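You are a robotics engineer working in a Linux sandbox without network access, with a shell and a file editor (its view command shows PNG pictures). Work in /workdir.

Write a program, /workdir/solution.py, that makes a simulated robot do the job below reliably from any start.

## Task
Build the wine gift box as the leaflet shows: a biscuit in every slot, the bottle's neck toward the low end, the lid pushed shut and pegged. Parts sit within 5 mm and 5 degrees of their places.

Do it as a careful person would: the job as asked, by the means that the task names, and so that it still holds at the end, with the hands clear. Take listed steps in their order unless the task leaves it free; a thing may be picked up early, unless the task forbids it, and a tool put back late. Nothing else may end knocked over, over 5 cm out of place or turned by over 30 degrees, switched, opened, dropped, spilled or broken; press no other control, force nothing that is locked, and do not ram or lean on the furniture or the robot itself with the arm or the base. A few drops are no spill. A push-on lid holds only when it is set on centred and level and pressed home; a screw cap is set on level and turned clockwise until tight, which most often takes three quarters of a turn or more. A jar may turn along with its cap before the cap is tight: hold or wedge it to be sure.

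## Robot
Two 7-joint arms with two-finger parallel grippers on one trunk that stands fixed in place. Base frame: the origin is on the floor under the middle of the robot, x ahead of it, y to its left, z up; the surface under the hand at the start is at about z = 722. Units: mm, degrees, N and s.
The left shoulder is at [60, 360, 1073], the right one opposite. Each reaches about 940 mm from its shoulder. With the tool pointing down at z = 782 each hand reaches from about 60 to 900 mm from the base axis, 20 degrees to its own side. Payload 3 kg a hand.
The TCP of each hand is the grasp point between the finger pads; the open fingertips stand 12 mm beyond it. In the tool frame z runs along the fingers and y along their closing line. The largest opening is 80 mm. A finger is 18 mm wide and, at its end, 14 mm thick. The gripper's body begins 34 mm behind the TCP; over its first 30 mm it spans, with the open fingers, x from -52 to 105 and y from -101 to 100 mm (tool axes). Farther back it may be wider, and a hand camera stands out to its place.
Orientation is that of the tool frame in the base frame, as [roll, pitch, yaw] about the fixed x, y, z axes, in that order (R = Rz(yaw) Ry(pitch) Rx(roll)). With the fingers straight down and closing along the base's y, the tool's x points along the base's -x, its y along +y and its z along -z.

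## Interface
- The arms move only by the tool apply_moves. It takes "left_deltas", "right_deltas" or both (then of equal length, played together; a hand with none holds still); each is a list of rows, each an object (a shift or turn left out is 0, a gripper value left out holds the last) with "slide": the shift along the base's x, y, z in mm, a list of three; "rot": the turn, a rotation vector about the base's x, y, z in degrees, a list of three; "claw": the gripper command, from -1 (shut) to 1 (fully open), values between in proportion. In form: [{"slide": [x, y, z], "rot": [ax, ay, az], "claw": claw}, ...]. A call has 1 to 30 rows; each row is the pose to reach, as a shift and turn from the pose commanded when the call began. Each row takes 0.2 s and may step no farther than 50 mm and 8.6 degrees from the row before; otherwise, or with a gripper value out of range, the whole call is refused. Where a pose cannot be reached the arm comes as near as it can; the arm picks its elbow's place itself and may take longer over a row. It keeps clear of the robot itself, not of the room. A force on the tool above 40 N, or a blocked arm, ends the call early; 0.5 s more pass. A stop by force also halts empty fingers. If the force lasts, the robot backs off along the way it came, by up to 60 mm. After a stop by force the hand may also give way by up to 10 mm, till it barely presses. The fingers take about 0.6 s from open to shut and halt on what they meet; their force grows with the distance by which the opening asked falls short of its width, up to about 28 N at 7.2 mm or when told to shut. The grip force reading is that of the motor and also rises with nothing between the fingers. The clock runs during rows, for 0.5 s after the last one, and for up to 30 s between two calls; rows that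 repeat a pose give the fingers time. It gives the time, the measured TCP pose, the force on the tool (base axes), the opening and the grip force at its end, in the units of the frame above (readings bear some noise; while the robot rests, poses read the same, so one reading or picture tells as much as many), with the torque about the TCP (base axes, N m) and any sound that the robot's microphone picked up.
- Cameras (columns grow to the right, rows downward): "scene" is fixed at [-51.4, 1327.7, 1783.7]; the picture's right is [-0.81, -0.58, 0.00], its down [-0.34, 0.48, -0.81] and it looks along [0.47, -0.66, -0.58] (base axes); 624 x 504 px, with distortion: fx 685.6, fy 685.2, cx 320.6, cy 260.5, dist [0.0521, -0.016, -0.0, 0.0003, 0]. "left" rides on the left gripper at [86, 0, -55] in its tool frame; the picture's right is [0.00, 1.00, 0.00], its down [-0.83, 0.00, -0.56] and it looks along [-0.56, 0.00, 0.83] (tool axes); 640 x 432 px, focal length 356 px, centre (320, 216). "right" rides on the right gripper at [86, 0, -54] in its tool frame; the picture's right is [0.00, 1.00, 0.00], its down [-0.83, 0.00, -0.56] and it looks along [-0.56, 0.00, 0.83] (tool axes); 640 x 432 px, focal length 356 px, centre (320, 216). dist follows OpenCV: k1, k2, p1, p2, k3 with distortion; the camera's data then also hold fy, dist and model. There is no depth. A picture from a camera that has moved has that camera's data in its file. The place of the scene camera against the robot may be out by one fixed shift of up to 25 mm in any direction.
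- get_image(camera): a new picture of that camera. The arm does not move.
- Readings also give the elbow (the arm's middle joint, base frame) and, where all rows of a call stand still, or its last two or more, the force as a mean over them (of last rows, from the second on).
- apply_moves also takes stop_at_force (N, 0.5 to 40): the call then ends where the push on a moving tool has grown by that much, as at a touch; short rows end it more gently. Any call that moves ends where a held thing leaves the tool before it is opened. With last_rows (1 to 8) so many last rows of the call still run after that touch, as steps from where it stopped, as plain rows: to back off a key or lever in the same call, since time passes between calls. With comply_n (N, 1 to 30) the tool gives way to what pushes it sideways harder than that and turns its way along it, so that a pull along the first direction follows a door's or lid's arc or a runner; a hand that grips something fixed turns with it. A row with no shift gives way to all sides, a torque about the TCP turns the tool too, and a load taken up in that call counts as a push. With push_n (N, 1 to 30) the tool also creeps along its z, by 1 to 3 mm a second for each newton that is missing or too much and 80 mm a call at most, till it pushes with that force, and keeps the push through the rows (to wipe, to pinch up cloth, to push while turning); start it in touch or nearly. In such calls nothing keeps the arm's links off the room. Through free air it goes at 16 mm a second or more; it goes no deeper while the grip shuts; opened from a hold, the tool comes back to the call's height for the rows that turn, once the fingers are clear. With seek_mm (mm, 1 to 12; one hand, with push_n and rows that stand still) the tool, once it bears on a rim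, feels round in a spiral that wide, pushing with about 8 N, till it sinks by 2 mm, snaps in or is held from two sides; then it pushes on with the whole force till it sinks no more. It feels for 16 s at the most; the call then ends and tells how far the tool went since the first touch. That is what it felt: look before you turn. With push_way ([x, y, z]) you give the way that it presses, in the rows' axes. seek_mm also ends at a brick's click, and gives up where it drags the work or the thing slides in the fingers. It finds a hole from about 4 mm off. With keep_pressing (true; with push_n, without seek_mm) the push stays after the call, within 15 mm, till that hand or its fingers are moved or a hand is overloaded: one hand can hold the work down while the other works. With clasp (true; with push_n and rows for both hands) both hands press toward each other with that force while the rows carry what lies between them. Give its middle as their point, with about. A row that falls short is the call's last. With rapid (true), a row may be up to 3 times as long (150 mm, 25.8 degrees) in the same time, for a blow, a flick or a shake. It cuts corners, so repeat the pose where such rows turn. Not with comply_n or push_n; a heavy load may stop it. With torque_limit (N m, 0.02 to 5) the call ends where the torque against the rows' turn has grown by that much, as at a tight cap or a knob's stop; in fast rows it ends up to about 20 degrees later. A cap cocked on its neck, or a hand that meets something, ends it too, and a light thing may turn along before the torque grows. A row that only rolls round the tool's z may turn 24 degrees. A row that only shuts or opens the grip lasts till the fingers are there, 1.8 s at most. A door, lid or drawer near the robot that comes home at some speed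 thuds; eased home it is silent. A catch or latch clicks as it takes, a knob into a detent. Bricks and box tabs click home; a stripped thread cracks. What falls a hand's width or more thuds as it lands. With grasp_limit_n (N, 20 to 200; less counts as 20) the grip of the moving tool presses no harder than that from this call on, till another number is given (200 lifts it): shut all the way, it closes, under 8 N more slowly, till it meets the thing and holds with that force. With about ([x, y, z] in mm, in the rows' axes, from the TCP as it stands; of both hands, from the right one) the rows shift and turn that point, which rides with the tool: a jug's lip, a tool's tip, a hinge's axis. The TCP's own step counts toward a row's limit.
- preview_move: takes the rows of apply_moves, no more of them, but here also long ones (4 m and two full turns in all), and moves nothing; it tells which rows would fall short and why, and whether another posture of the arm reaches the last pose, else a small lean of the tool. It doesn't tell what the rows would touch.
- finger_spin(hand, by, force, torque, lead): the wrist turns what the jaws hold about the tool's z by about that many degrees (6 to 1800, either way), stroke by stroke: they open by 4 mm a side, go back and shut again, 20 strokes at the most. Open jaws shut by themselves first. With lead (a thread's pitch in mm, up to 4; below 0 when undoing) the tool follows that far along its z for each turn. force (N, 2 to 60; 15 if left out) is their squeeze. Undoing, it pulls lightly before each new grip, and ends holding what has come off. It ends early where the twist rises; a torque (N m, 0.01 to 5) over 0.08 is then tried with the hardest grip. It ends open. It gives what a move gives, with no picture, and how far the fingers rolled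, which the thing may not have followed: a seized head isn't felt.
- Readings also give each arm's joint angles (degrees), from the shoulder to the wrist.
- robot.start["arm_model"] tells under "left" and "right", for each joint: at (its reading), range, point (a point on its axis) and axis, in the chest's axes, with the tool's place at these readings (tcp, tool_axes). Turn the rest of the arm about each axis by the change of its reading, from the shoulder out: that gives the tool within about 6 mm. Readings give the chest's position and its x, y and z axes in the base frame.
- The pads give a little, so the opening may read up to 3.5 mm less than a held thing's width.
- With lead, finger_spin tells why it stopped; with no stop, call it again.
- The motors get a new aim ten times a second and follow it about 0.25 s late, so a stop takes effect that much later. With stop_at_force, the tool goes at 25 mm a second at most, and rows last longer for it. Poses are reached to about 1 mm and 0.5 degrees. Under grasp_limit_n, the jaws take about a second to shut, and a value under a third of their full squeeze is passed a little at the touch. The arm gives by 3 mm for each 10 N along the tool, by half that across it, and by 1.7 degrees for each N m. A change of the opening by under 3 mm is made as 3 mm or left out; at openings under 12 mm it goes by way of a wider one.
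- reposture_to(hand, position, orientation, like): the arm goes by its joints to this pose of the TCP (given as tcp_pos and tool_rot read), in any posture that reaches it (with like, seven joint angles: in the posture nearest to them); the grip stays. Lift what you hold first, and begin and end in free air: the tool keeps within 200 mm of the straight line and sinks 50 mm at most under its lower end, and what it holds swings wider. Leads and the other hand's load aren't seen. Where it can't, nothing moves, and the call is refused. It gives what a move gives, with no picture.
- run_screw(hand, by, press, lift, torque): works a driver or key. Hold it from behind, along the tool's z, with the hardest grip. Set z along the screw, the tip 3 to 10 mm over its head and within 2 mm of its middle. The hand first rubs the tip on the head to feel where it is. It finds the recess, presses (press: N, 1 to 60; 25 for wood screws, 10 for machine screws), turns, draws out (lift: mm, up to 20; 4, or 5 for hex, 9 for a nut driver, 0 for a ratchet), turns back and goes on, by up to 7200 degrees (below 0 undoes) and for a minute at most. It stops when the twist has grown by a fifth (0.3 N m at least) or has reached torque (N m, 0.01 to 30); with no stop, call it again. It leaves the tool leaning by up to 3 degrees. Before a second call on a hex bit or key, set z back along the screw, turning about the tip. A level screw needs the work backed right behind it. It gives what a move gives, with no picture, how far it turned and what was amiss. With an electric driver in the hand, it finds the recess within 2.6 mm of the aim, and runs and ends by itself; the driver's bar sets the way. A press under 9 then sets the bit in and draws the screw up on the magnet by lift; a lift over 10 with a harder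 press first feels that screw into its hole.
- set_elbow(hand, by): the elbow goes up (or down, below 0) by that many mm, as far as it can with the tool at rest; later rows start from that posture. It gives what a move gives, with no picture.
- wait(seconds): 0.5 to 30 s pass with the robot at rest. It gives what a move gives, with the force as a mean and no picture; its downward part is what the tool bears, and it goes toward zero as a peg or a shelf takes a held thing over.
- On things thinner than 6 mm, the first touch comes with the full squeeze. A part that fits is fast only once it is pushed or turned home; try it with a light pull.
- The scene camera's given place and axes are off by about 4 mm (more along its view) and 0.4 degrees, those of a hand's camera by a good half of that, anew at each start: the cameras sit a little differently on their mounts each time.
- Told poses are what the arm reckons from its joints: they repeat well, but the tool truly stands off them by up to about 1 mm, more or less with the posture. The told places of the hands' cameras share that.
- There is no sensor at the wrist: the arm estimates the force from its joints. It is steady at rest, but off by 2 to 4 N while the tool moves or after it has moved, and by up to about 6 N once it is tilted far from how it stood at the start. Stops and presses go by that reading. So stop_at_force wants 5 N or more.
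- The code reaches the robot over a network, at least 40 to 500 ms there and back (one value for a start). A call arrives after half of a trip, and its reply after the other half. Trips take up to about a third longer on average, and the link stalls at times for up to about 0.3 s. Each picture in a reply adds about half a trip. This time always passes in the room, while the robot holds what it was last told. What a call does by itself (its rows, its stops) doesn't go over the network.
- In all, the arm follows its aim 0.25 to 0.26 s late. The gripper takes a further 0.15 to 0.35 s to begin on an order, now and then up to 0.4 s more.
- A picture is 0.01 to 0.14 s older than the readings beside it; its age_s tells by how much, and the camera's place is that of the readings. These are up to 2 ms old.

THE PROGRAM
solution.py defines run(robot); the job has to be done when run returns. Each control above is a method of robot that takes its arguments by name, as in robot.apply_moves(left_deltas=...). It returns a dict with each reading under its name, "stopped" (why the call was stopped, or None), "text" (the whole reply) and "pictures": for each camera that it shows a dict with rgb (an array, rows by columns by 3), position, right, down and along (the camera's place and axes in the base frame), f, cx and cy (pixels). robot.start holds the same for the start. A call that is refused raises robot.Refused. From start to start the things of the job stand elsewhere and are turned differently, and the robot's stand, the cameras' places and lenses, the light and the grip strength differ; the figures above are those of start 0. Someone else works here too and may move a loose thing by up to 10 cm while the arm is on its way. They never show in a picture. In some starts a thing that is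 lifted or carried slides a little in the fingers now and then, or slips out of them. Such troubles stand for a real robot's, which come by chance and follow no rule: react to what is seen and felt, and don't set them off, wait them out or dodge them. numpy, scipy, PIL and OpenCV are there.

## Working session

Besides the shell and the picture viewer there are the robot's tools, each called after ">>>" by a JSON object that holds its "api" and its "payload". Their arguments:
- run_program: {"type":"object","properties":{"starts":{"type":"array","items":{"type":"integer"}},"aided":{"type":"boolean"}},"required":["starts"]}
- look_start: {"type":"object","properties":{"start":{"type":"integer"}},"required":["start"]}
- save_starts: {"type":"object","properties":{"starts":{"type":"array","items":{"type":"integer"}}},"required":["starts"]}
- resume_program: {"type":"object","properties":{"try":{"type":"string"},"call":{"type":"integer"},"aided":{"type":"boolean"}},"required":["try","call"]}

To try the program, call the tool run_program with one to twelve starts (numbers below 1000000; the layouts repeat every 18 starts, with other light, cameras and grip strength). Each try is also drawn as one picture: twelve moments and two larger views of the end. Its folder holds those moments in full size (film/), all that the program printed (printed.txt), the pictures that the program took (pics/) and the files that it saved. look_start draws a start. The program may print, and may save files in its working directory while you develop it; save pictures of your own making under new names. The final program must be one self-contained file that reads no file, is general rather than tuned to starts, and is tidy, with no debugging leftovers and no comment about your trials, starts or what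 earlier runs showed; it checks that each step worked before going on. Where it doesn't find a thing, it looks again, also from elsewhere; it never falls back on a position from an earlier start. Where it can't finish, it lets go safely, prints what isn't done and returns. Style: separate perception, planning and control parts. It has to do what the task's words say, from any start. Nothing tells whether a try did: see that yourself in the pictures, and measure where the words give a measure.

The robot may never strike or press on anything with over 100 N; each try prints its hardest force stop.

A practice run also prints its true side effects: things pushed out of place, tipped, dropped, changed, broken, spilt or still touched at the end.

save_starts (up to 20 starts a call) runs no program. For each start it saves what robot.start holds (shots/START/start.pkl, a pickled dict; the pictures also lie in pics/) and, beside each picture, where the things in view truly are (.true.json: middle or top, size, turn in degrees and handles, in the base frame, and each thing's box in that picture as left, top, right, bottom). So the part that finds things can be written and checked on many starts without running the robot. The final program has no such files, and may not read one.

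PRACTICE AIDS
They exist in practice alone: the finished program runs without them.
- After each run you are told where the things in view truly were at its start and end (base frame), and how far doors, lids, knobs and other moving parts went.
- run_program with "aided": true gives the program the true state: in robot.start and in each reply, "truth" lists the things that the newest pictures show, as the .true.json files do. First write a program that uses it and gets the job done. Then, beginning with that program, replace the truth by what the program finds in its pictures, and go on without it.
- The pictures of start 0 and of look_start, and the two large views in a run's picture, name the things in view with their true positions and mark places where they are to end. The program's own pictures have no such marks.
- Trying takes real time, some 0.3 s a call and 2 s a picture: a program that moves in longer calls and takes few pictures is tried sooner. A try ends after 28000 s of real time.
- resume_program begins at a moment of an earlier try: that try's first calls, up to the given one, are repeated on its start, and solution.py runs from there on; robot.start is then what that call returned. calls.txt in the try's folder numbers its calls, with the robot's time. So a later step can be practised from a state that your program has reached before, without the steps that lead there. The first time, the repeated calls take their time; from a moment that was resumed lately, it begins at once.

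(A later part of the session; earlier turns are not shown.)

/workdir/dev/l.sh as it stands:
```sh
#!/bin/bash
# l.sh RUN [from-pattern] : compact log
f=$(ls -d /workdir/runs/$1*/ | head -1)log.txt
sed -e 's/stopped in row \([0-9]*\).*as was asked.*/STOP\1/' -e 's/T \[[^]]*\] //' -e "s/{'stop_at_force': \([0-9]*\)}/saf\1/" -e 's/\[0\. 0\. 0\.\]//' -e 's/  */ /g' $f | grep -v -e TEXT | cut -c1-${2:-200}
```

```bash
cd /workdir && cat src/f_eyes.py; cat dev/build.py dev/debug.py dev/s.sh
```

```text
# ======================================================================================
# Control: both arms, and looking with their cameras
# ======================================================================================

RESTS = {"left": tool_pose(480, 420, 1000), "right": tool_pose(480, -300, 1000, yaw=30)}
OVERVIEWS = [tool_pose(640, y, 1030, lean=12) for y in (450, 30, 240, -200, 680)]
CALIBRATION_VIEWS = [(0, 70, 230), (0, 56, 170), (0, 35, 200), (45, 60, 190), (85, 60, 190), (85, 80, 200),
                     (-45, 60, 190), (-90, 40, 200), (-90, 65, 190), (-150, 75, 220)]


class Arms:
    """Moves the hands over the kit and keeps what is known of the kit up to date."""

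    def __init__(self, robot):
        self.left, self.right = Hand(robot, "left"), Hand(robot, "right")
        self.kit = Kit()

    def path(self, hand, start, goal, gap=0.0):
        return route(hand.hull(gap), start, goal, self.kit.bodies(hand.load))

    def travel(self, hand, goal, gap=None):
        pace = dict(speed=130, turn=25) if hand.load and hand.load.width > 17 else {}
        hand.move(*self.path(hand, hand.tool, goal, gap or 0.0), gap=gap, rest=2, **pace)

    def retire(self, hand):
        if norm(difference(hand.tool, RESTS[hand.name])) > 10:
            self.travel(hand, RESTS[hand.name])

    def face(self, hand, target, bearing, elevation, distance):
        """Turns a camera on a point; returns whether the arm reaches so far."""
        goal = viewpoint(hand.mount, target, bearing, elevation, distance)
        goal = moved(goal, Z * max(0, 15 - headroom(place(goal, hand.hull(80)), self.kit.bodies(), 10)))
        if not (within_reach(hand.name, goal) and hand.reaches(self.path(hand, hand.tool, goal))):
            return False
        self.travel(hand, goal, gap=80)
        return True

    def look(self, hand):
        picture = hand.picture()
        keep(self, hand, picture)  #D
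        hands = [(hand_shape(each.gap, margin=2), each.tool) for each in (self.left, self.right)]
        return View(picture, hand.tool, hand.mount, hands)

    def look_round(self, target, distance):
        """Pictures of a point by the left camera, from one side after another."""
        bearing = np.degrees(np.arctan2(*(target - SHOULDERS["left"])[1::-1]))
        for turn, elevations in ((0, (65, 45)), (50, (60, 45)), (-50, (60, 45)), (90, (75,)), (-90, (75,))):
            if any(self.face(self.left, target, bearing + turn, elevation, distance) for elevation in elevations):
                yield self.look(self.left)

    def survey(self):
        """Finds the board, the bottom and the peg, and calibrates the left camera on the bottom."""
        kit, hand = self.kit, self.left
        self.retire(self.right)
        views, delivered = [], kit.as_delivered()
        for goal in OVERVIEWS:
            hand.move(at_height(hand.tool, max(hand.tool[2, 3], 1000)), goal, rest=2)
            views.append(self.look(hand))
            if len(views) > 1:
                guesses = candidates(views, delivered, (650, 150, TABLE_Z + BOARD_THICKNESS), 400, 5, 2)
                fit = best_fit(views, delivered, guesses, (10, 10, 10, 0, 0, 2))
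                show("kit", fit)  #D
                if fit.good(0.45, 200):
                    break
        else:
            raise Trouble("the parts board was not found")
        kit.lay_out(fit.frame)
        if not self.refit(kit.bottom, views, (8, 8, 6, 0, 0, 3)):
            self.find(kit.bottom)
        views += self.calibrate()
        for view in views:
            view.mount = hand.mount
        bottom = kit.bottom.frame
        kit.lay_out(fit_shape(views, delivered, fit.frame, (10, 10, 10, 0, 0, 1)).frame)
        kit.bottom.frame = bottom
        log("board", v6(kit.board.frame), "bottom", v6(bottom), "mount", v6(hand.mount))  #D
        self.find_peg(views)
        self.calibrate_right()

    def calibrate(self):
        bottom, hand = self.kit.bottom, self.left
        middle = bottom.frame[:3, 3] - 20 * X
        views = [self.look(hand) for angles in CALIBRATION_VIEWS if self.face(hand, middle, *angles)]
        for spread in ((10, 10, 10, 0.6, 0.6, 2), (2, 2, 2, 0.3, 0.3, 0.5)):
            fits = [fit_shape([view], BOTTOM, bottom.frame, spread, self.kit.bodies(bottom)) for view in views]
            fits = [fit for fit in fits if fit.good(0.6, 30)]
            if len(fits) < 5:
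                raise Trouble("the bottom was not seen well enough")
            hand.mount, bottom.frame = calibrate(hand.mount, fits)
            for view in views:
                view.mount = hand.mount
        for fit in fits: show("cal", fit, bottom.frame)  #D
        return views

    def calibrate_right(self):
        """Finds the right camera's mount from a picture of the bottom."""
        hand, bottom = self.right, self.kit.bottom
        self.retire(self.left)
        for bearing, elevation in ((55, 45), (35, 55), (75, 45)):
            if self.face(hand, bottom.frame[:3, 3], bearing, elevation, 260):
                view = self.look(hand)
                if self.register(view, bottom, 10):
                    hand.mount = view.mount
                    return self.retire(hand)
        raise Trouble("the right camera does not see the bottom")

    def refit(self, part, views, spread):
        """Fits a part, with all that is seated on it, near where it is thought to be."""
        members = self.kit.joined(part)
        whole = Group([(member.shape, member.frame) for member in members], part.frame)
        fit = fit_shape(views, whole, part.frame, spread, self.kit.bodies(*members))
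        show(part.name, fit, part.frame); truth(part.name.split()[-1] if part is not self.kit.biscuits else "")  #D
        if fit.good():
            self.kit.relocate(part, fit.frame)
        return fit.good()

    def register(self, view, base, spread):
        """Corrects a view's camera so that it sees the base where that is thought to be."""
        members = self.kit.joined(base)
        whole = Group([(member.shape, member.frame) for member in members], base.frame)
        fit = fit_shape([view], whole, base.frame, (spread, spread, spread, 0.6, 0.6, 0.6), self.kit.bodies(*members))
        show("register", fit, base.frame)  #D
        if fit.good(0.4, 25):
            view.mount = inv(view.tool) @ base.frame @ inv(fit.frame) @ view.camera
        return fit.good(0.4, 25)

    def find(self, part):
        """Looks for a part that is not where it was thought to be."""
        kit = self.kit
        self.retire(self.right)
        if part is kit.peg:
            return self.find_peg([])
        members = kit.joined(part)
        whole = Group([(member.shape, member.frame) for member in members], part.frame)
        others, views = kit.bodies(*members), []
        for view in self.look_round(part.frame[:3, 3], 330):
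            views.append(view)
            guesses = [guess for guess in candidates(views, whole, part.frame[:3, 3], 140, 2.5, 16)
                       if headroom(place(guess, part.shape.hull()), others, -1) > -13]
            fit = best_fit(views, whole, guesses, (5, 5, 4, 0, 0, 3), others)
            show("find " + part.name, fit)  #D
            if len(views) > 1 and fit.good(0.6, 16):
                return kit.relocate(part, part.alike(fit.frame, part.frame))
        raise Trouble(f"the {part.name} was not found")

    def find_peg(self, views):
        """Picks the peg out by its colour, and measures it from near by."""
        kit, hand, peg = self.kit, self.left, self.kit.peg
        height = kit.board.frame[2, 3]
        for goal in [None, *OVERVIEWS] if views else OVERVIEWS:
            if goal is not None:
                self.travel(hand, goal, gap=80)
                views = [self.look(hand)]
            spots = [spot for view in views for spot in red_spots(view, height + 24)
                     if not view.hidden(spot[None], [(BOTTLE, kit.bottle.frame)])[0]]
            while spots:
                spot = max(spots, key=lambda one: sum(norm(one - other) < 20 for other in spots))
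                middle = np.median([other for other in spots if norm(spot - other) < 20], axis=0)
                spots = [other for other in spots if norm(spot - other) >= 20]
                near = list(islice(self.look_round(middle, 170), 2))
                guesses = [pose(*seen[:2], z) for z in (height, TABLE_Z) for view in near
                           for seen in red_spots(view, z + 24) if norm(seen - middle) < 40]
                fit = best_fit(near, PEG, guesses, (5, 5, 4, 0, 0, 0), kit.bodies(peg))
                show("peg", fit); truth("peg")  #D
                if fit.good(0.55, 12):
                    peg.frame = fit.frame
                    return
        raise Trouble("the peg was not found")


"""build.py [final] | build.py [resume RUN LABEL] [stop LABEL] [extra FILE]"""
import sys,glob,re,pickle
a=sys.argv[1:]
src=''.join(open(f).read() for f in sorted(glob.glob('/workdir/src/*.py')))
if 'final' in a:
    src=''.join(l for l in src.splitlines(True) if not l.rstrip().endswith('#D'))
else:
    res=None
    if 'resume' in a:
        run,label=a[a.index('resume')+1:][:2]; d=glob.glob(f'/workdir/runs/{run}*')[0]
        res=[c for c in pickle.load(open(d+'/checks.pkl','rb')) if c['label']==label][0]; res['arm_model']=None; print('resume',d.split('/')[-1],'call',res['call'])
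    src+='\n'+open('/workdir/dev/debug.py').read()+f"\nRESUME={res!r}\nSTOP={(a[a.index('stop')+1] if 'stop' in a else None)!r}\n"
    src+="_run=run\n"
    if 'extra' in a: src+=open(a[a.index('extra')+1]).read()
    src+="def run(robot): dev_run(robot,_run)\n"
open('/workdir/solution.py','w').write(src); compile(src,'solution.py','exec'); print(len(src.splitlines()),'lines')
# ---- development harness
import pickle as _pk, time as _time, os as _os
np.set_printoptions(suppress=True, precision=2, linewidth=220)
_S = dict(calls=0, shots=[], quiet=False, t0=_time.time(), checks=[])
def v6(T): return np.r_[T[:3, 3], Rotation.from_matrix(T[:3, :3]).as_euler('xyz', degrees=True)]
def log(*a):
    with open('log.txt', 'a') as f: print(*a, file=f)
def say(*a):
    log('>>', *a); print(*a)
def trace(h, rows, options):
    r = h.reading; n = h.name; last = rows[-1]
    extra = {k: v for k, v in r.items() if 'sound' in k or 'since' in k}
    log(f"#{_S['calls']} t{r['time']} {n[0]} n{len(rows)}", np.array(last.get('slide', [])), np.array(last.get('rot', [])), rows[0].get('claw', ''), options or '', '->', np.array(r[n + '_tcp_pos']), 'lag', difference(h.tool, h.measured)[:3].round(1), np.array(r[n + '_tool_rot']),
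        'F', np.array(r[n + '_wrist_force']), 'T', np.array(r[n + '_torque']), 'gap', r[n + '_finger_gap'], r[n + '_finger_force'], 'q4,7', r[n + '_joint angles'][3], r[n + '_joint angles'][6], r['stopped'] or '', extra or '')
    if r['stopped'] or 'seek_mm' in options: log('   TEXT', ' | '.join(l for l in r['text'].splitlines() if not l.startswith(('left_', 'right_', 'chest', 'time'))))
def keep(arms, h, picture):
    log(f"#{_S['calls']} picture {len(_S['shots'])}", h.name)
    _S['shots'].append(dict(picture=picture, tool=h.tool, mount=h.mount, gap=h.gap, hands=[(x.gap,x.tool) for x in (arms.left,arms.right)], frames={p.name:p.frame for p in arms.kit.parts}, hand=h.name, call=_S['calls'], truth=_S.get('truth')))
def truth(*names):
    T = [t for t in _S.get('truth') or [] if any(n in t['name'] or (n.isdigit() and 'biscuit' in t['name']) for n in names)]
    if T: log('   truth', *[(*[int(c) for c in t['centre']], int(t['yaw']), t['tilt']) for t in T])
def show(what, fit, ref=None):
    log('   fit', what, v6(fit.frame) if ref is None else offset(ref, fit.frame), 'doubt', fit.doubt, f'{fit.matched:.0f}/{fit.visible}')
class _Counted:
    def __init__(s, robot): s._r = robot
    def __getattr__(s, k):
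        v = getattr(s._r, k)
        if k in ('start', 'Refused') or not callable(v): return v
        def call(*a, **kw):
            _S['calls'] += 1
            r = v(*a, **kw)
            if k == 'preview_move' and 'short' in r['text']: log('   preview', r['text'][:130])
            if k == 'get_image': _S['truth'] = r.get('truth')
            return r
        return call
def checkpoint(job, label):
    _S['checks'].append(dict(label=label, call=_S['calls'], state=job_state(job)))
    _pk.dump(_S['checks'], open('checks.pkl', 'wb')); log(f"== {label} at call {_S['calls']} t={job.left.reading['time']} real {_time.time() - _S['t0']:.0f}")
def job_state(job):
    return dict(mounts={h.name: h.mount.tolist() for h in (job.left, job.right)}, parts={p.name: (None if p.frame is None else p.frame.tolist(), p.seated) for p in job.kit.parts})
def restore(job, state):
    for h in (job.left, job.right): h.mount = np.array(state['mounts'][h.name])
    for p in job.kit.parts:
        if p.name in state['parts']:
            f, p.seated = state['parts'][p.name]; p.frame = None if f is None else np.array(f)
def dev_run(robot, body):
    if RESUME:
        _S['calls'] = RESUME['call']
        r = robot.wait(seconds=0.5); st = dict(r); st['arm_model'] = RESUME['arm_model']
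        st['pictures'] = {n: dict(position=[0, 0, 0], right=[1, 0, 0], down=[0, 1, 0], along=[0, 0, 1]) for n in ('left', 'right')}
        _S['calls'] += 1
    c = _Counted(robot)
    if RESUME: c.start = st
    try: body(c)
    except Exception:
        import traceback; say(traceback.format_exc()[-900:])
    finally:
        _pk.dump(_S['shots'], open('shots.pkl', 'wb')); print('real', round(_time.time() - _S['t0']), 'calls', _S['calls'], 'pictures', len(_S['shots']))
#!/bin/bash
# s.sh RUN FROM [TO] : very compact log between labels
bash /workdir/dev/l.sh $1 400 | sed -n "/== $2/,/== ${3:-zzz}/p" | grep -v -e '^ truth (7[0-9][0-9], 19[0-9], 743' -e picture -e '^ preview' -e fingers | sed -e 's/ doubt \[[^]]*\]//' -e 's/ q4,7.*\(STOP.*\)/ \1/' -e 's/ q4,7 [-0-9. ]*//' -e 's/ t[0-9.]* / /' -e 's/ lag \[[^]]*\]//' -e 's/\(\.[0-9][0-9]\)[0-9]*/\1/g' -e 's/\[ /[/g' -e 's/-*0\. /0 /g' | cut -c1-${4:-150}
```

```bash
cd /workdir && cat src/g_job.py
```

```text
# ======================================================================================
# Control: the job
# ======================================================================================

HOVER, PAST_GATE = 5.0, 5.0
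DODGES = ((0, 0), (0, 0), (0.6, 0.5), (-0.6, -0.5), (0.6, -0.5), (-0.6, 0.5), (0, 0), (1.2, 1), (-1.2, -1), (0, 0))


class Job(Arms):
    def choose_grip(self, hand, part, where):
        """The best grip that is clear and in reach both here and at the part's place."""
        kit = self.kit
        for grip, turn in islice(kit.grips(hand.name, part, where, kit.bodies(part)), 40):
            taking, leaving = part.frame @ grip, kit.target(part, where, where.release) @ pose(yaw=turn) @ grip
            above = [moved(frame, 100 * Z) for frame in (taking, leaving)]
            if hand.reaches([*crossing(hand.tool, above[0])[1:], taking, *crossing(*above), leaving]):
                return grip, turn
        raise Trouble(f"no way to take the {part.name}")

    def line_up(self, hand, part, grip):
        """Measures a part from just above its grip; returns whether it is there."""
        for _ in range(3):
            guess = part.frame
            self.travel(hand, moved(guess @ grip, 35 * Z), gap=part.opening)
            view = self.look(hand)
            hand.mount = view.mount = centred_on_fingers(view, hand.gap)
            if not self.refit(part, [view], (5, 5, 1.5, 0, 0, 0 if part is self.kit.peg else 3)):
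                return False
            if norm(offset(guess, part.frame)) < 3.5:
                break
        return True

    def grasp(self, hand, part, grip):
        """Shuts the fingers on a part and lifts it; returns whether they hold it."""
        goal = part.frame @ grip
        hand.move(moved(goal, 16 * Z), speed=80)
        if hand.feel(-16 * Z, 25, 12) < 2 and hand.close_on(part):
            part.seated = False
            hand.move(moved(hand.tool, 25 * Z), speed=50)
            return True
        hand.open(part.opening)
        hand.move(moved(goal, 40 * Z), speed=60)
        return False

    def pick(self, hand, part, where):
        """Takes a part up; returns the turn with which it is to go into its place."""
        for _ in range(5):
            grip, turn = self.choose_grip(hand, part, where)
            log("grip", part.name, v6(part.frame @ grip @ DOWN), turn)  #D
            if not self.line_up(hand, part, grip):
                self.find(part)
            elif self.grasp(hand, part, grip):
                return turn
        raise Trouble(f"the {part.name} could not be taken")

    def post_watch(self, target):
        """Points the right camera at the face of a part that the left hand holds over its place."""
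        self.sight = None
        across = heading(self.left.tool @ DOWN)
        bearing = min((wrapped(across + turn) for turn in (-90, 90)), key=lambda angle: abs(angle - 55))
        bearing += np.clip(55 - bearing, -12, 55)
        return any(self.face(self.right, target, bearing + turn, 24, distance)
                   for distance in (290, 340) for turn in (0, -15))

    def see_base(self, base, watched):
        """Measures what a part is put on; returns the pictures, the right camera's last."""
        views = [self.look(self.left)]
        seen = self.refit(base, views, (5, 5, 1.5, 0, 0, 2))
        if watched:
            view = self.look(self.right)
            if self.sight is not None:
                view.mount = inv(view.tool) @ base.frame @ self.sight
            if (self.sight is not None and self.register(view, base, 1.2)) or self.register(view, base, 3.5):
                self.sight = inv(base.frame) @ view.camera
                return [*views, view]
        if not seen:
            raise Trouble(f"the {base.name} is not where it was")
        return views

    def watch(self, part, where, watched):
        """Measures the part in the left hand against its place."""
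        kit, hand = self.kit, self.left
        views = self.see_base(where.base, watched)
        if part in (*kit.ends, *kit.yokes):
            self.see_sides(views)
        self.see_load(hand, views)
        fit = fit_shape(views[1:], part.shape, part.frame, (1.5, 1, 1.5, 0, 0, 0), kit.bodies(part), inv(hand.hold))
        if fit.good(0.6):
            aside = offset(hand.tool, fit.frame @ inv(hand.hold))[1]
            log("   aside", round(aside, 2), fit.doubt[1].round(2))  #D
            kit.relocate(where.base, moved(where.base.frame, -aside * hand.tool[:3, 1]))

    def see_load(self, hand, views):
        """Measures how the part sits in the fingers, between whose pads it may slide and turn."""
        part, others = hand.load, self.kit.bodies(hand.load)
        spread = (4, 0, 4, 0, 4, 0) if len(views) > 1 else (1.5, 0, 1, 0, 0.5, 0)
        fit = fit_shape(views, part.shape, part.frame, spread, others, inv(hand.hold))
        if len(views) > 1 and not fit.good(0.7):
            guesses = [hand.tool @ pose(pitch=pitch) @ hand.hold for pitch in (0, -8, 8, -16, 16)]
            wide = best_fit(views, part.shape, guesses, (12, 0, 12, 0, 5, 0), others, inv(hand.hold))
            fit = wide if wide.matched > 1.15 * fit.matched else fit
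        log("   held", offset(hand.tool, fit.frame @ inv(hand.hold)), fit.doubt, f"{fit.matched:.0f}/{fit.visible}"); truth(part.name.split()[-1])  #D
        if fit.good(0.4):
            part.frame, hand.hold = fit.frame, inv(hand.tool) @ fit.frame

    def see_sides(self, views):
        for side in self.kit.sides:
            self.refit(side, views, (3, 1, 0.5, 1.5, 0.2, 0.5))

    def insert(self, part, where, turn):
        """Carries the part in the left hand to its place and lowers it in, past each rim or slot."""
        kit, hand = self.kit, self.left

        def tool_at(rise, dodge=(0, 0)):
            return kit.target(part, where, rise) @ pose(*dodge, yaw=turn) @ inv(hand.hold)

        def lower(rise, speed):
            return hand.feel(Z * (tool_at(rise)[2, 3] - hand.tool[2, 3]), speed, 8)

        self.travel(hand, tool_at(max(where.gates, default=0) + HOVER + 10))
        watched = where.watched and self.post_watch(kit.target(part, where, where.gates[0] / 2 + 10)[:3, 3])
        for gate in where.gates:
            for dodge in DODGES:
                for _ in range(3):
                    self.watch(part, where, watched)
                    goal = tool_at(gate + HOVER, dodge)
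                    miss = difference(hand.tool, goal)
                    log("   miss", miss)  #D
                    hand.move(at_height(goal, max(goal[2, 3], hand.tool[2, 3])), speed=30, rest=1)
                    if miss[2] < -1.5:
                        lower(gate + HOVER, 25)
                    if norm(miss) < 3:
                        break
                through = lower(gate - PAST_GATE, 12) < 2.5
                if through and watched:
                    self.watch(part, where, watched)
                    log("   height", kit.height(part, where) - gate)  #D
                    through = kit.height(part, where) < gate - 2
                if through:
                    break
                say("   caught", part.name, gate)  #D
                hand.move(at_height(hand.tool, tool_at(gate + HOVER + 3)[2, 3]), speed=30, rest=1)
            else:
                raise Trouble(f"the {part.name} does not go in")
        short = lower(where.release or (-1.5 if where.gates else -3), 15)
        log("   short", short)  #D
        hand.open(part.letting_go)
        part.frame = kit.target(part, where) @ pose(yaw=turn)
        hand.move(moved(hand.tool, (50 + where.release) * Z), speed=70, gap=None, rest=2)
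        return watched

    def sits_well(self, part, where, watched):
        """Looks whether a part that was let go is in its place."""
        views = self.see_base(where.base, watched) if where.gates else [self.look(self.left)]
        self.retire(self.right)
        goal = part.alike(self.kit.target(part, where), part.frame)
        spread, others = np.array([4, 3, 4, 2, 2, 2 * (part is not self.kit.peg)]), self.kit.bodies(part)
        near, far = (fit_shape(views, part.shape, goal, share * spread, others) for share in (0.4, 1.5))
        fit = far if far.matched > 1.1 * near.matched + 2 else near
        show("seated " + part.name, fit, goal); truth(part.name.split()[-1])  #D
        error = offset(goal, fit.frame)
        part.frame = goal @ pose(error[0]) if part in self.kit.sides and fit.good() else goal
        return fit.good(0.4, 6) and norm(error[:3]) < 4 and norm(error[3:]) < 3.5

    def put(self, part, where):
        for _ in range(5):
            resting = part.frame
            try:
                watched = self.insert(part, where, self.pick(self.left, part, where))
            except Dropped as trouble:
                say(trouble)
                part.frame = resting
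                self.left.move(moved(self.left.tool, 30 * Z), speed=60)
                self.retire(self.right)
                continue
            if not self.sits_well(part, where, watched):
                say("   not seated", part.name)  #D
            part.seated = where is part.seat
            return
        raise Trouble(f"the {part.name} could not be put in its place")

    def clear_the_way(self):
        """Puts the peg in its holder if it hinders, and sets the near side down where it leaves room for the hand."""
        kit = self.kit
        if kit.peg_in_the_way():
            self.put(kit.peg, kit.peg_holder)
        self.put(kit.sides[1], kit.parking[0])

    def pull_bottom(self):
        """Draws the loose bottom near with the open fingers behind its far edge."""
        kit, hand = self.kit, self.left
        for _ in range(3):
            if norm(kit.pull()) < 3:
                return
            hook = tool_pose(-12, 76, 3, 90, -15)
            self.travel(hand, moved(kit.bottom.frame @ hook, 40 * Z), gap=80)
            self.refit(kit.bottom, [self.look(hand)], (5, 5, 1.5, 0, 0, 2))
            pull = kit.pull()
            hand.move(moved(kit.bottom.frame @ hook, 15 * Z), speed=80)
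            hand.feel(-15 * Z, 25, 12)
            hand.feel(pull + 6.5 * unit(pull), 20, 15)
            hand.move(moved(hand.tool, -5 * unit(pull)), moved(hand.tool, 50 * Z - 5 * unit(pull)), speed=80)
            kit.relocate(kit.bottom, moved(kit.bottom.frame, pull))
            self.face(hand, kit.bottom.frame[:3, 3], 0, 60, 200)
            if not self.refit(kit.bottom, [self.look(hand)], (10, 10, 1.5, 0, 0, 4)):
                self.find(kit.bottom)

    def see_lid(self):
        """Measures the lid against the box from two sides; returns how far it is from shut, in the box's axes."""
        kit, hand, lid = self.kit, self.left, self.kit.lid
        along, views = heading(kit.bottom.frame), []
        for x, y, z, yaw, lean in ((55, 0, 140, 0, -10), (90, -50, 140, 90, -10))[::1 if self.odd else -1]:
            self.travel(hand, kit.bottom.frame @ tool_pose(x, y, z, yaw, lean), gap=80)
            view = self.look(hand)
            if not views:
                self.refit(kit.bottom, [view], (5, 5, 1.5, 0, 0, 2))
            views += [view] * self.register(view, kit.bottom, 3)
        self.odd = not self.odd
        self.see_sides(views)
        fit = fit_shape(views, LID, lid.frame, (5, 5, 5, 1, 1.5, 1.5), kit.bodies(lid), pose(-135, 0, 6))
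        show("lid", fit, lid.frame); truth("lid")  #D
        if not fit.good():
            raise Trouble("the lid is not seen")
        lid.frame = fit.frame
        log("   lid in box", offset(kit.target(lid, lid.seat), lid.frame))  #D
        return offset(kit.target(lid, lid.seat), lid.frame)

    def start_lid(self):
        """Takes the lid with the right hand and feeds it into the grooves from the low end."""
        kit, hand, lid = self.kit, self.right, self.kit.lid
        self.odd = True
        entry = 143 + 135 - lid.seat.frame[0, 3]
        self.retire(self.left)
        self.pick(hand, lid, Place(kit.bottom, lid.seat.frame @ pose(entry)))

        def tool_at(depth, dodge=(0, 0)):
            far, near = kit.walls(143, GROOVE_Z[0])
            return kit.target(lid, lid.seat) @ pose(entry - depth, (far[1] + near[1]) / 2 + dodge[0], 0.6 + dodge[1]) @ inv(hand.hold)

        self.travel(hand, tool_at(-14))
        for dodge in DODGES:
            for _ in range(3):
                self.see_lid()
                hand.hold = inv(hand.tool) @ lid.frame
                miss = difference(hand.tool, tool_at(-5, dodge))
                log("   miss", miss)  #D
                hand.move(tool_at(-5, dodge), speed=20, rest=1)
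                if norm(miss) < 2.5:
                    break
            short = hand.feel(-12 * kit.bottom.frame[:3, 0], 10, 7)
            depth = entry - self.see_lid()[0]
            log("   short", short, "depth", depth)  #D
            if short < 2.5 and depth > 5:
                break
            hand.move(tool_at(-7), speed=20, rest=1)
        else:
            raise Trouble("the lid does not go into its grooves")
        self.retire(self.left)
        hand.feel(-(118 - depth) * kit.bottom.frame[:3, 0], 25, 10)
        hand.open(lid.opening)
        hand.move(moved(hand.tool, 50 * Z), speed=70)
        self.retire(hand)

    def shut_lid(self):
        kit, hand, lid = self.kit, self.left, self.kit.lid
        for _ in range(4):
            out = self.see_lid()[0]
            if abs(out) < 1:
                lid.seated = True
                return
            for lean in (0, 12, 25):
                goal = levelled(lid.frame) @ leaned(tool_pose(22, 0, 21, 180), lean)
                if hand.reaches([*self.path(hand, hand.tool, goal)]):
                    break
            self.travel(hand, moved(goal, 20 * Z), gap=lid.opening)
            hand.feel(-20 * Z, 25, 12)
            if hand.close_on(lid):
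                log("   short", hand.feel(-out * kit.bottom.frame[:3, 0], 25, 12))
            hand.open(lid.opening)
            hand.move(moved(hand.tool, 40 * Z), speed=70)
        raise Trouble("the lid does not shut")

    def steps(self):
        kit = self.kit
        return [("survey", self.survey), ("clear", self.clear_the_way), ("pull", self.pull_bottom),
                *[(part.name, lambda part=part: self.put(part, part.seat)) for part in kit.order[:-2]],
                ("start_lid", self.start_lid), ("shut_lid", self.shut_lid), ("peg", lambda: self.put(kit.peg, kit.peg.seat)),
                ("end", lambda: self.retire(self.left))]


def run(robot):
    job = Job(robot)
    steps = job.steps()
    if RESUME:
        restore(job, RESUME["state"]); job.odd = True; steps = steps[[s[0].replace(" ", "_") for s in steps].index(RESUME["label"]) + 1:]
    try:
        for label, step in steps:
            step()
            checkpoint(job, label.replace(" ", "_"))
            if label.replace(" ", "_") == STOP: break
    except Trouble as trouble:
        say("trouble:", trouble)
```

```bash
cd /workdir; bash dev/s.sh 018_start2 body_yoke neck_yoke | cut -c1-170 | head -130
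```

```text
== body_yoke at call 381 t=543.2 real 297
grip neck yoke [774.24 555.94 790.63 0 0 -0.27] 0
#383 l n14 [30.63 291.43 -53.6 ] [0 -0.05 -0.27] -0.42 -> [774.1 556.3 825.8] [179.8 -0.1 179.8] F [0.7 -1.3 0.6] gap 23.2 0.0
 fit neck yoke [-3.1 -0.48 0.15 0 0 -0.13] 34/36
 truth (777, 264, 772, 0, 0) (800, 555, 761, 0, 0)
#385 l n2 [-3.1 -0.4 -18.85] [0 0 -0.13] -> [771. 555.3 806.7] [179.8 -0.1 179.8] F [-0.2 -1.7 0.7] gap 23.2 0.0
#386 l n6 [0 0 -16.] saf12 -> [771. 555.4 790.7] [179.8 -0.1 179.8] F [-0.2 -1.8 2.6] gap 23.2 0.0
#387 l n1 [0 0 0.] -1.0 -> [771. 555.3 790.5] [179.8 -0.1 179.8] F [-0.2 -1.9 2.6] gap 8.2 33.5
#388 l n2 [0 0 0.] -> [771. 555.3 790.5] [179.8 -0.1 179.8] F [-0.2 -1.9 2.6] gap 8.2 34.0
#389 l n5 [0 0 25.] -> [770.5 555. 815.5] [179.8 -0.2 179.8] F [0.4 -1.1 -0.6] gap 8.2 34.1
#390 l n20 [-22.75 -435.62 98.7 ] [0 0 0.86] -> [748.2 119.6 913.9] [180 0.2 -179.7] F [-0.5 -2.2 -0.5] gap 8.2 34.6
#392 r n14 [263.17 258.19 -67.93] [30.91 -22.27 46.72] 1.0 -> [742.7 -42. 932.1] [179.8 36.8 -101.7] F [-1.3 -0.4 2.2] gap 80.0 0.0
 fit bottom [-0.45 0.1 -0.37 0 0 -0.08] 264/312
 fit register [-1.42 0.93 0.83 -0.14 0.12 -0.2 ] 252/324
 fit far side [-0.71 0.26 -0.16 0.27 0.03 -0.14] 151/172
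 truth (722, 192, 797, -90, 0) (832, 192, 797, 90, 0)
 fit near side [-0.69 -0.1 -0.01 -0.08 0.01 -0.01] 150/173
 truth (722, 192, 797, -90, 0) (832, 192, 797, 90, 0)
 held [-0.15 0 -0.22 0 -0.27 0 ] [0.13 0 0.11 0 0.13 0 ] 62/70
 truth (777, 264, 772, 0, 0) (777, 119, 885, 0, 0)
 aside -0.05 0.41
 miss [-0.15 0.95 -10.59 0 0.27 -0.9 ]
#395 l n2 [-0.15 0.95 0 ] [0 0.27 -0.9 ] -> [747.9 120.8 914.3] [179.9 -0.5 179.8] F [-0.9 -1.9 0 ] gap 8.2 34.1
#396 l n5 [0 0 -10.59] saf8 -> [747.7 120.8 903.4] [179.8 -0.5 179.8] F [0.8 -0.7 1.8] gap 8.2 34.4
 fit bottom [0.66 1.67 0.24 0 0 -0.51] 235/302
 fit register [-0.11 0.07 0.06 0 0 -0.01] 230/304
 fit far side [0.56 -0.39 -0.05 -0.24 -0.01 0.08] 124/153
 truth (722, 192, 797, -90, 0) (832, 192, 797, 90, 0)
 fit near side [-0.05 0.12 -0.11 0.27 -0.03 0.14] 142/168
 truth (722, 192, 797, -90, 0) (832, 192, 797, 90, 0)
 held [-0.61 0 -0.18 0 0.37 0 ] [0.15 0 0.12 0 0.15 0 ] 62/70
 truth (777, 264, 772, 0, 0) (776, 120, 874, 0, 1)
 aside -0.06 0.42
 miss [0.41 -0.14 0.06 0 -0.4 -0.29]
#399 l n2 [0.41 -0.14 0.06] [0 -0.4 -0.29] -> [748.3 120.6 904. ] [180 0.1 179.3] F [0.6 -0.7 0 ] gap 8.2 33.9
#400 l n7 [0 0 -10.] saf8 -> [748.2 120.7 893.5] [180 0.1 179.3] F [-0.3 -1.2 2.3] gap 8.2 33.1
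 fit bottom [-0.38 -1.03 -0.11 0 0 0.28] 236/294
 fit register [0.11 -0.05 0.12 -0.18 0 -0.13] 216/296
 fit far side [-0.29 0.12 -0.04 0.1 0.05 -0.04] 120/150
 truth (722, 192, 797, -90, 0) (832, 192, 797, 90, 0)
 fit near side [-0.03 -0.08 0.06 -0.17 0.02 -0.06] 136/162
 truth (722, 192, 797, -90, 0) (832, 192, 797, 90, 0)
 held [0.72 0 0.09 0 -0.34 0 ] [0.13 0 0.11 0 0.14 0 ] 63/70
 truth (777, 264, 772, 0, 0) (777, 120, 865, -1, 0)
 aside -0.18 0.4
 height -4.51
 fit bottom [0.13 0.02 -0.17 0 0 -0.01] 249/293
 fit register [-0.01 -0.01 -0.01 0.07 0.01 0.03] 216/286
 fit far side [0.1 -0.02 -0.1 0.08 0.01 -0.03] 109/136
 truth (722, 192, 797, -90, 0) (832, 192, 797, 90, 0)
 fit near side [0.01 -0.02 -0.02 -0.03 0.02 0 ] 136/161
 truth (722, 192, 797, -90, 0) (832, 192, 797, 90, 0)
 held [-0.07 0 0.11 0 0.09 0 ] [0.13 0 0.11 0 0.14 0 ] 64/70
 truth (777, 264, 772, 0, 0) (777, 120, 865, -1, 0)
 aside -0.19 0.4
 miss [0.11 0.42 -4.78 0 0.25 0.26]
#405 l n2 [0.11 0.42 0 ] [0 0.25 0.26] -> [748.1 120.6 893.6] [-180 0.1 179.8] F [0.4 -0.7 2.2] gap 8.2 33.9
#406 l n1 [0 0 -4.78] saf8 -> [748.2 120.5 889.2] [-180 0.2 179.8] F [-0.1 -1.5 2. ] gap 8.2 34.5
 fit bottom [-0.12 -0.02 -0.28 0 0 -0.1 ] 197/277
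 fit register [0.04 0.05 0.04 0.04 0 0 ] 210/279
 fit far side [0.02 0.1 -0.11 0.12 -0.02 -0.02] 82/121
 truth (722, 192, 797, -90, 0) (832, 192, 797, 90, 0)
 fit near side [-0.01 -0.46 0.03 -0.35 0.05 -0.02] 129/160
 truth (722, 192, 797, -90, 0) (832, 192, 797, 90, 0)
 held [0.32 0 0.42 0 -0.2 0 ] [0.17 0 0.18 0 0.22 0 ] 63/70
 truth (777, 264, 772, 0, 0) (777, 120, 860, 0, 0)
 aside -0.19 0.4
 miss [0.25 0.29 0.14 0 0.26 -0.08]
#409 l n2 [0.25 0.29 0.14] [0 0.26 -0.08] -> [748.7 121. 889.1] [179.8 -0.6 179.8] F [-0.1 -2.2 0.3] gap 8.2 34.0
#410 l n7 [0 0 -10.] saf8 -> [749.4 121. 883.7] [179.8 -0.6 179.8] F [0.4 -1.9 2. ] gap 8.2 34.1 STOP7
>> caught neck yoke 75.3
#411 l n3 [0 0 8.6] -> [749.3 121.3 891.8] [179.8 -0.6 179.8] F [-0.4 -0.1 -0.7] gap 8.2 33.8
 fit bottom [0.8 -0.14 0.45 0 0 -0.12] 179/248
 fit register [-0.01 0.14 -0.02 0.16 0.01 0.05] 208/280
 fit far side [0.08 0.11 0.01 0.1 -0.02 -0.02] 87/125
 truth (722, 192, 797, -90, 0) (832, 192, 797, 90, 0)
 fit near side [-0.12 0.18 -0.02 0.29 -0.02 0.13] 134/161
 truth (722, 192, 797, -90, 0) (832, 192, 797, 90, 0)
 held [-1.06 0 -0.39 0 0.62 0 ] [0.13 0 0.11 0 0.14 0 ] 64/70
 truth (777, 264, 772, 0, 0) (778, 120, 863, 0, 1)
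 aside -0.09 0.42
 miss [-1.39 -0.5 -2.94 -0.01 -0.66 -0.27]
#414 l n2 [-1.39 -0.5 0 ] [-0.01 -0.66 -0.27] -> [747.6 120.4 892.3] [180 0.1 179.3] F [-0.5 -2.1 0.3] gap 8.2 34.0
#415 l n1 [0 0 -2.94] saf8 -> [747.5 120.3 889.6] [180 0.1 179.3] F [-0.9 -2.2 1.8] gap 8.2 33.0
 fit bottom [-0.71 -0.09 -0.38 0 0 0.16] 210/260
 fit register [0.24 0.08 0.08 -0.07 -0.01 -0.12] 206/285
 fit far side [0.09 -0.09 -0.07 0 0 -0.04] 92/120
 truth (722, 192, 797, -90, 0) (832, 192, 797, 90, 0)
 fit near side [-0.04 0.12 -0.03 0.07 0.01 -0.01] 132/160
 truth (722, 192, 797, -90, 0) (832, 192, 797, 90, 0)
 held [0.69 0 -0.26 0 -0.21 0 ] [0.15 0 0.15 0 0.18 0 ] 63/70
 truth (777, 264, 772, 0, 0) (776, 119, 861, -1, 0)
 aside -0.11 0.39
 miss [0.84 0.77 -0.64 0 0.21 0.21]
#418 l n2 [0.84 0.77 0 ] [0 0.21 0.21] -> [747.8 121.7 889.5] [180 0.1 179.3] F [-0.3 -2.6 1.8] gap 8.2 34.0
#419 l n7 [0 0 -10.64] saf8 -> [748.6 121.6 884. ] [180 0.1 179.3] F [0.6 -1.6 2.5] gap 8.2 34.0 STOP7
>> caught neck yoke 75.3
#420 l n3 [0 0 7.72] -> [747.9 121.5 891.3] [180 0.1 179.3] F [0.3 -0.2 -0.9] gap 8.2 34.1
 fit bottom [0.32 -0.05 0.45 0 0 0.26] 220/269
 fit register [0.1 -0.04 0.04 -0.05 -0.02 -0.01] 216/286
 fit far side [0.02 -0.01 -0.07 0 0.03 -0.01] 100/123
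 truth (722, 192, 797, -90, 0) (832, 192, 797, 90, 0)
 fit near side [0.2 0.06 -0.01 -0.06 0.04 -0.06] 136/161
 truth (722, 192, 797, -90, 0) (832, 192, 797, 90, 0)
 held [0.05 0 0.23 0 -0.1 0 ] [0.11 0 0.11 0 0.14 0 ] 66/70
 truth (777, 264, 772, 0, 0) (777, 120, 862, -1, 0)
 aside -0.11 0.38
 miss [0.95 -0.03 -2.32 0 0.1 0.5 ]
#423 l n2 [0.95 -0.03 0 ] [0 0.1 0.5] -> [748.7 122. 891. ] [180 0.1 179.8] F [0.6 -0.3 -0.4] gap 8.2 34.0
#424 l n1 [0 0 -2.32] saf8 -> [748.8 121.8 888.8] [180 0.1 179.8] F [-0.3 -0.9 0.2] gap 8.2 33.9
#425 l n7 [0 0 -10.] saf8 -> [749.3 121.9 884. ] [180 0.1 179.8] F [0.9 -0.4 2.5] gap 8.2 33.9 STOP7
>> caught neck yoke 75.3
#426 l n3 [0 0 8.4] -> [749.3 122.2 891.8] [180 0.1 179.8] F [-1. -2. -0.2] gap 8.2 33.7
 fit bottom [0.69 -0.28 0.24 0 0 -0.05] 215/276
 fit register [0.67 0 0.33 0.06 0 0.07] 226/282
 fit far side [0.02 -0.04 -0.08 0.19 -0.01 -0.03] 107/126
 truth (722, 192, 797, -90, 0) (832, 192, 797, 90, 0)
 fit near side [-0.02 -0.05 0 -0.03 0.01 -0.01] 136/162
 truth (722, 192, 797, -90, 0) (832, 192, 797, 90, 0)
 held [0.12 0 -0.06 0 0.05 0 ] [0.11 0 0.11 0 0.14 0 ] 61/70
 truth (777, 264, 772, 0, 0) (778, 121, 863, 0, 0)
 aside -0.02 0.39
 miss [-1.29 -1.63 -2.82 0 -0.05 -0.06]
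#429 l n2 [-1.29 -1.63 0 ] [0 -0.05 -0.06] -> [748. 120.1 891.8] [180 0.1 179.8] F [0.3 -1.3 0.7] gap 8.2 34.4
#430 l n1 [0 0 -2.82] saf8 -> [748.2 120.1 889.6] [180 0.1 179.8] F [0 -1.7 0.7] gap 8.2 33.8
 fit bottom [-0.11 -0.03 -0.75 0 0 0.06] 209/263
 fit register [-0.59 -0.15 -0.3 -0.07 0 0 ] 208/280
 fit far side [-0.08 0.07 0.02 -0.08 0.02 -0.03] 109/121
 truth (722, 192, 797, -90, 0) (832, 192, 797, 90, 0)
 fit near side [-0.05 -0.12 -0.01 -0.11 0.02 0 ] 130/160
```

```bash
cd /workdir && bash dev/s.sh 018_start2 body_yoke neck_yoke | grep -v -e '^ fit' -e truth | cut -c1-170 | sed -n '55,140p'; bash dev/l.sh 018_start2 100 | grep picture | awk '{printf "%s:%s%s ", $1,$3,substr($4,1,1)}'; cat dev/v.py dev/ov.py; grep -A1 STOP -m1 /dev/null; grep TEXT runs/018_start2/log.txt | cut -c1-260 | tail -8
```

```text
#426 l n3 [0 0 8.4] -> [749.3 122.2 891.8] [180 0.1 179.8] F [-1. -2. -0.2] gap 8.2 33.7
 held [0.12 0 -0.06 0 0.05 0 ] [0.11 0 0.11 0 0.14 0 ] 61/70
 aside -0.02 0.39
 miss [-1.29 -1.63 -2.82 0 -0.05 -0.06]
#429 l n2 [-1.29 -1.63 0 ] [0 -0.05 -0.06] -> [748. 120.1 891.8] [180 0.1 179.8] F [0.3 -1.3 0.7] gap 8.2 34.4
#430 l n1 [0 0 -2.82] saf8 -> [748.2 120.1 889.6] [180 0.1 179.8] F [0 -1.7 0.7] gap 8.2 33.8
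 held [-0.1 0 0.06 0 -0.17 0 ] [0.12 0 0.11 0 0.14 0 ] 66/70
 aside -0.17 0.39
 miss [-0.14 0.25 -0.69 0 0.17 0.03]
#433 l n2 [-0.14 0.25 0 ] [0 0.17 0.03] -> [748.2 120.1 889.7] [180 0.1 179.8] F [0 -1.7 0.7] gap 8.2 33.4
#434 l n7 [0 0 -10.69] saf8 -> [747.9 120.4 884. ] [180 0.2 179.8] F [-0.9 -1.6 0.8] gap 8.2 34.3 STOP7
>> caught neck yoke 75.3
#435 l n3 [0 0 7.9] -> [748. 120.2 892.1] [180 0.1 179.8] F [-0.7 -2. -1.2] gap 8.2 34.1
 held [-0.19 0 0.2 0 0.02 0 ] [0.12 0 0.12 0 0.15 0 ] 65/70
 aside -0.16 0.39
 miss [0.94 0.16 -3.06 0 0.05 0.03]
#438 l n2 [0.94 0.16 0 ] [0 0.05 0.03] -> [748.7 120.8 891.8] [180 0.1 179.8] F [-0.7 -2.2 -0.2] gap 8.2 33.8
#439 l n1 [0 0 -3.06] saf8 -> [748.8 120.9 888.5] [180 0.1 179.8] F [-0.5 -1.3 1.3] gap 8.2 34.3
 held [0.08 0 -0.15 0 0.03 0 ] [0.12 0 0.11 0 0.14 0 ] 64/70
 aside -0.19 0.39
 miss [0.21 -0.45 0.14 0 0.03 0.16]
#442 l n2 [0.21 -0.45 0.14] [0 0.03 0.16] -> [749.5 119.8 888.5] [180 0.1 -179.7] F [0.3 -0.8 1.9] gap 8.2 34.3
#443 l n7 [0 0 -10.] saf8 -> [749.4 119.9 884. ] [180 0.1 -179.7] F [-0.2 -1.9 1.3] gap 8.2 34.0 STOP7
>> caught neck yoke 75.3
#444 l n3 [0 0 7.97] -> [749. 120.1 891.9] [180 0.1 -179.7] F [0.8 -2.9 -2.7] gap 8.2 34.1
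 held [-0.26 0 -0.04 0 0.09 0 ] [0.16 0 0.15 0 0.19 0 ] 65/70
 aside -0.05 0.4
 miss [-1.54 1.03 -2.91 0 -0.06 -0.39]
#447 l n2 [-1.54 1.03 0 ] [0 -0.06 -0.39] -> [747.2 121. 891.7] [180 0.1 179.8] F [1.9 -3.3 0.3] gap 8.2 34.5
#448 l n1 [0 0 -2.91] saf8 -> [747.2 121.2 888.5] [180 0.1 179.8] F [1.1 -2.7 1.6] gap 8.2 33.9
 held [-0.02 0 -0.12 0 0.14 0 ] [0.15 0 0.17 0 0.2 0 ] 64/68
 aside -0.12 0.38
 miss [0.34 0.05 0.17 0 -0.14 0.06]
#451 l n2 [0.34 0.05 0.17] [0 -0.14 0.06] -> [747.3 121.2 888.6] [180 0.1 179.8] F [1.2 -2.7 1.6] gap 8.2 34.4
#452 l n7 [0 0 -10.] saf8 -> [747.4 121.2 878.6] [180 0.1 179.8] F [0.7 -1. 2.7] gap 8.2 34.4
 held [0.1 0 -0.25 0 0.16 0 ] [0.11 0 0.12 0 0.15 0 ] 58/63
 aside -0.12 0.39
 height -4.94
#455 l n25 [0 0 -67.8] saf8 -> [747.5 121. 811.1] [180 0.1 179.8] F [0.6 -1.1 1. ] gap 8.2 33.9
 short -0.33
#456 l n1 [0 0 0.] -0.52 -> [747.5 121. 811.1] [180 0.1 179.8] F [0.5 -1.1 1.3] gap 19.2 0.0
#457 l n8 [0 0 52.5] -> [747.7 120.9 863.6] [180 0.1 179.8] F [0.6 -0.3 -2.3] gap 19.2 0.0
#460 r n14 [-263.17 -258.19 67.93] [-30.91 22.27 -46.72] -> [479.2 -300.5 1000.1] [179.8 -0.4 -150.2] F [0.9 -0.3 0.7] gap 80.0 0.0
== neck_yoke at call 460 t=637.0 real 434
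#205:0r #209:1l #218:2l #219:3r #222:4l #223:5r #226:6l #227:7r #231:8l #232:9r #236:10l #239:11l #242:12l #245:13l #255:14l #256:15r #259:16l #260:17r #263:18l #264:19r #268:20l #269:21r #273:22l #282:23l #283:24r #286:25l #287:26r #290:27l #291:28r #292:29l #293:30r #296:31l #297:32r #300:33l #301:34r #305:35l #306:36r #310:37l #319:38l #320:39r #323:40l #324:41r #327:42l #328:43r #329:44l #330:45r #333:46l #334:47r #337:48l #338:49r #342:50l #343:51r #347:52l #356:53l #357:54r #360:55l #361:56r #364:57l #365:58r #366:59l #367:60r #370:61l #371:62r #374:63l #375:64r #379:65l #380:66r #384:67l #393:68l #394:69r #397:70l #398:71r #401:72l #402:73r #403:74l #404:75r #407:76l #408:77r #412:78l #413:79r #416:80l #417:81r #421:82l #422:83r #427:84l #428:85r #431:86l #432:87r #436:88l #437:89r #440:90l #441:91r #445:92l #446:93r #449:94l #450:95r #453:96l #454:97r #458:98l #459:99r #463:100l #472:101l #473:102r #476:103l #477:104r #480:105l #481:106r #485:107l #486:108r #491:109r #499:110l #501:111l #504:112l #506:113l #510:114l #512:115l #519:116l #521:117l #533:118l #535:119l #545:120l #547:121l #550:122l #559:123l #560:124r #563:125l #564:126r #567:127l #568:128r #572:129l #573:130r exec(open('/workdir/dev/vis.py').read())
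S=pickle.load(open(glob.glob(f'/workdir/runs/{sys.argv[1]}*/shots.pkl')[0],'rb'))
ims=[]
for i in map(int,sys.argv[2:]):
    im=S[i]['picture']['rgb'].copy(); cv2.putText(im,f"{i} #{S[i]['call']}",(4,14),0,.5,(0,255,0)); ims.append(im)
save(ims,cols=3 if len(ims)>4 else 2 if len(ims)>1 else 1)
"""ov.py RUN idx... : pictures with the believed frames of the NEXT shot overlaid"""
exec(open('/workdir/dev/vis.py').read()); exec(open('/workdir/src/d_plan.py').read())
V,S=views(sys.argv[1]); K=Kit(); ims=[]
for i in map(int,sys.argv[2:]):
    fr=S[i]['frames']
    ims.append(draw(V[i],[(p.shape,fr[p.name]) for p in K.parts if fr[p.name] is not None],sc=1.5))
save(ims,cols=2 if len(ims)>1 else 1)
   TEXT left joints allow a turn about the tool's z of: [250.0, -110.0] | stopped in row 7 (left hand): the force on the tool changed by as much as was asked; the commanded pose now lies on the row's line, as far along as the tool got
   TEXT left joints allow a turn about the tool's z of: [250.0, -110.0] | stopped in row 7 (left hand): the force on the tool changed by as much as was asked; the commanded pose now lies on the row's line, as far along as the tool got
   TEXT left joints allow a turn about the tool's z of: [250.0, -110.0] | stopped in row 7 (left hand): the force on the tool changed by as much as was asked; the commanded pose now lies on the row's line, as far along as the tool got
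   TEXT left joints allow a turn about the tool's z of: [250.0, -110.0] | stopped in row 7 (left hand): the force on the tool changed by as much as was asked; the commanded pose now lies on the row's line, as far along as the tool got
   TEXT left joints allow a turn about the tool's z of: [250.0, -110.0] | stopped in row 7 (left hand): the force on the tool changed by as much as was asked; the commanded pose now lies on the row's line, as far along as the tool got
```

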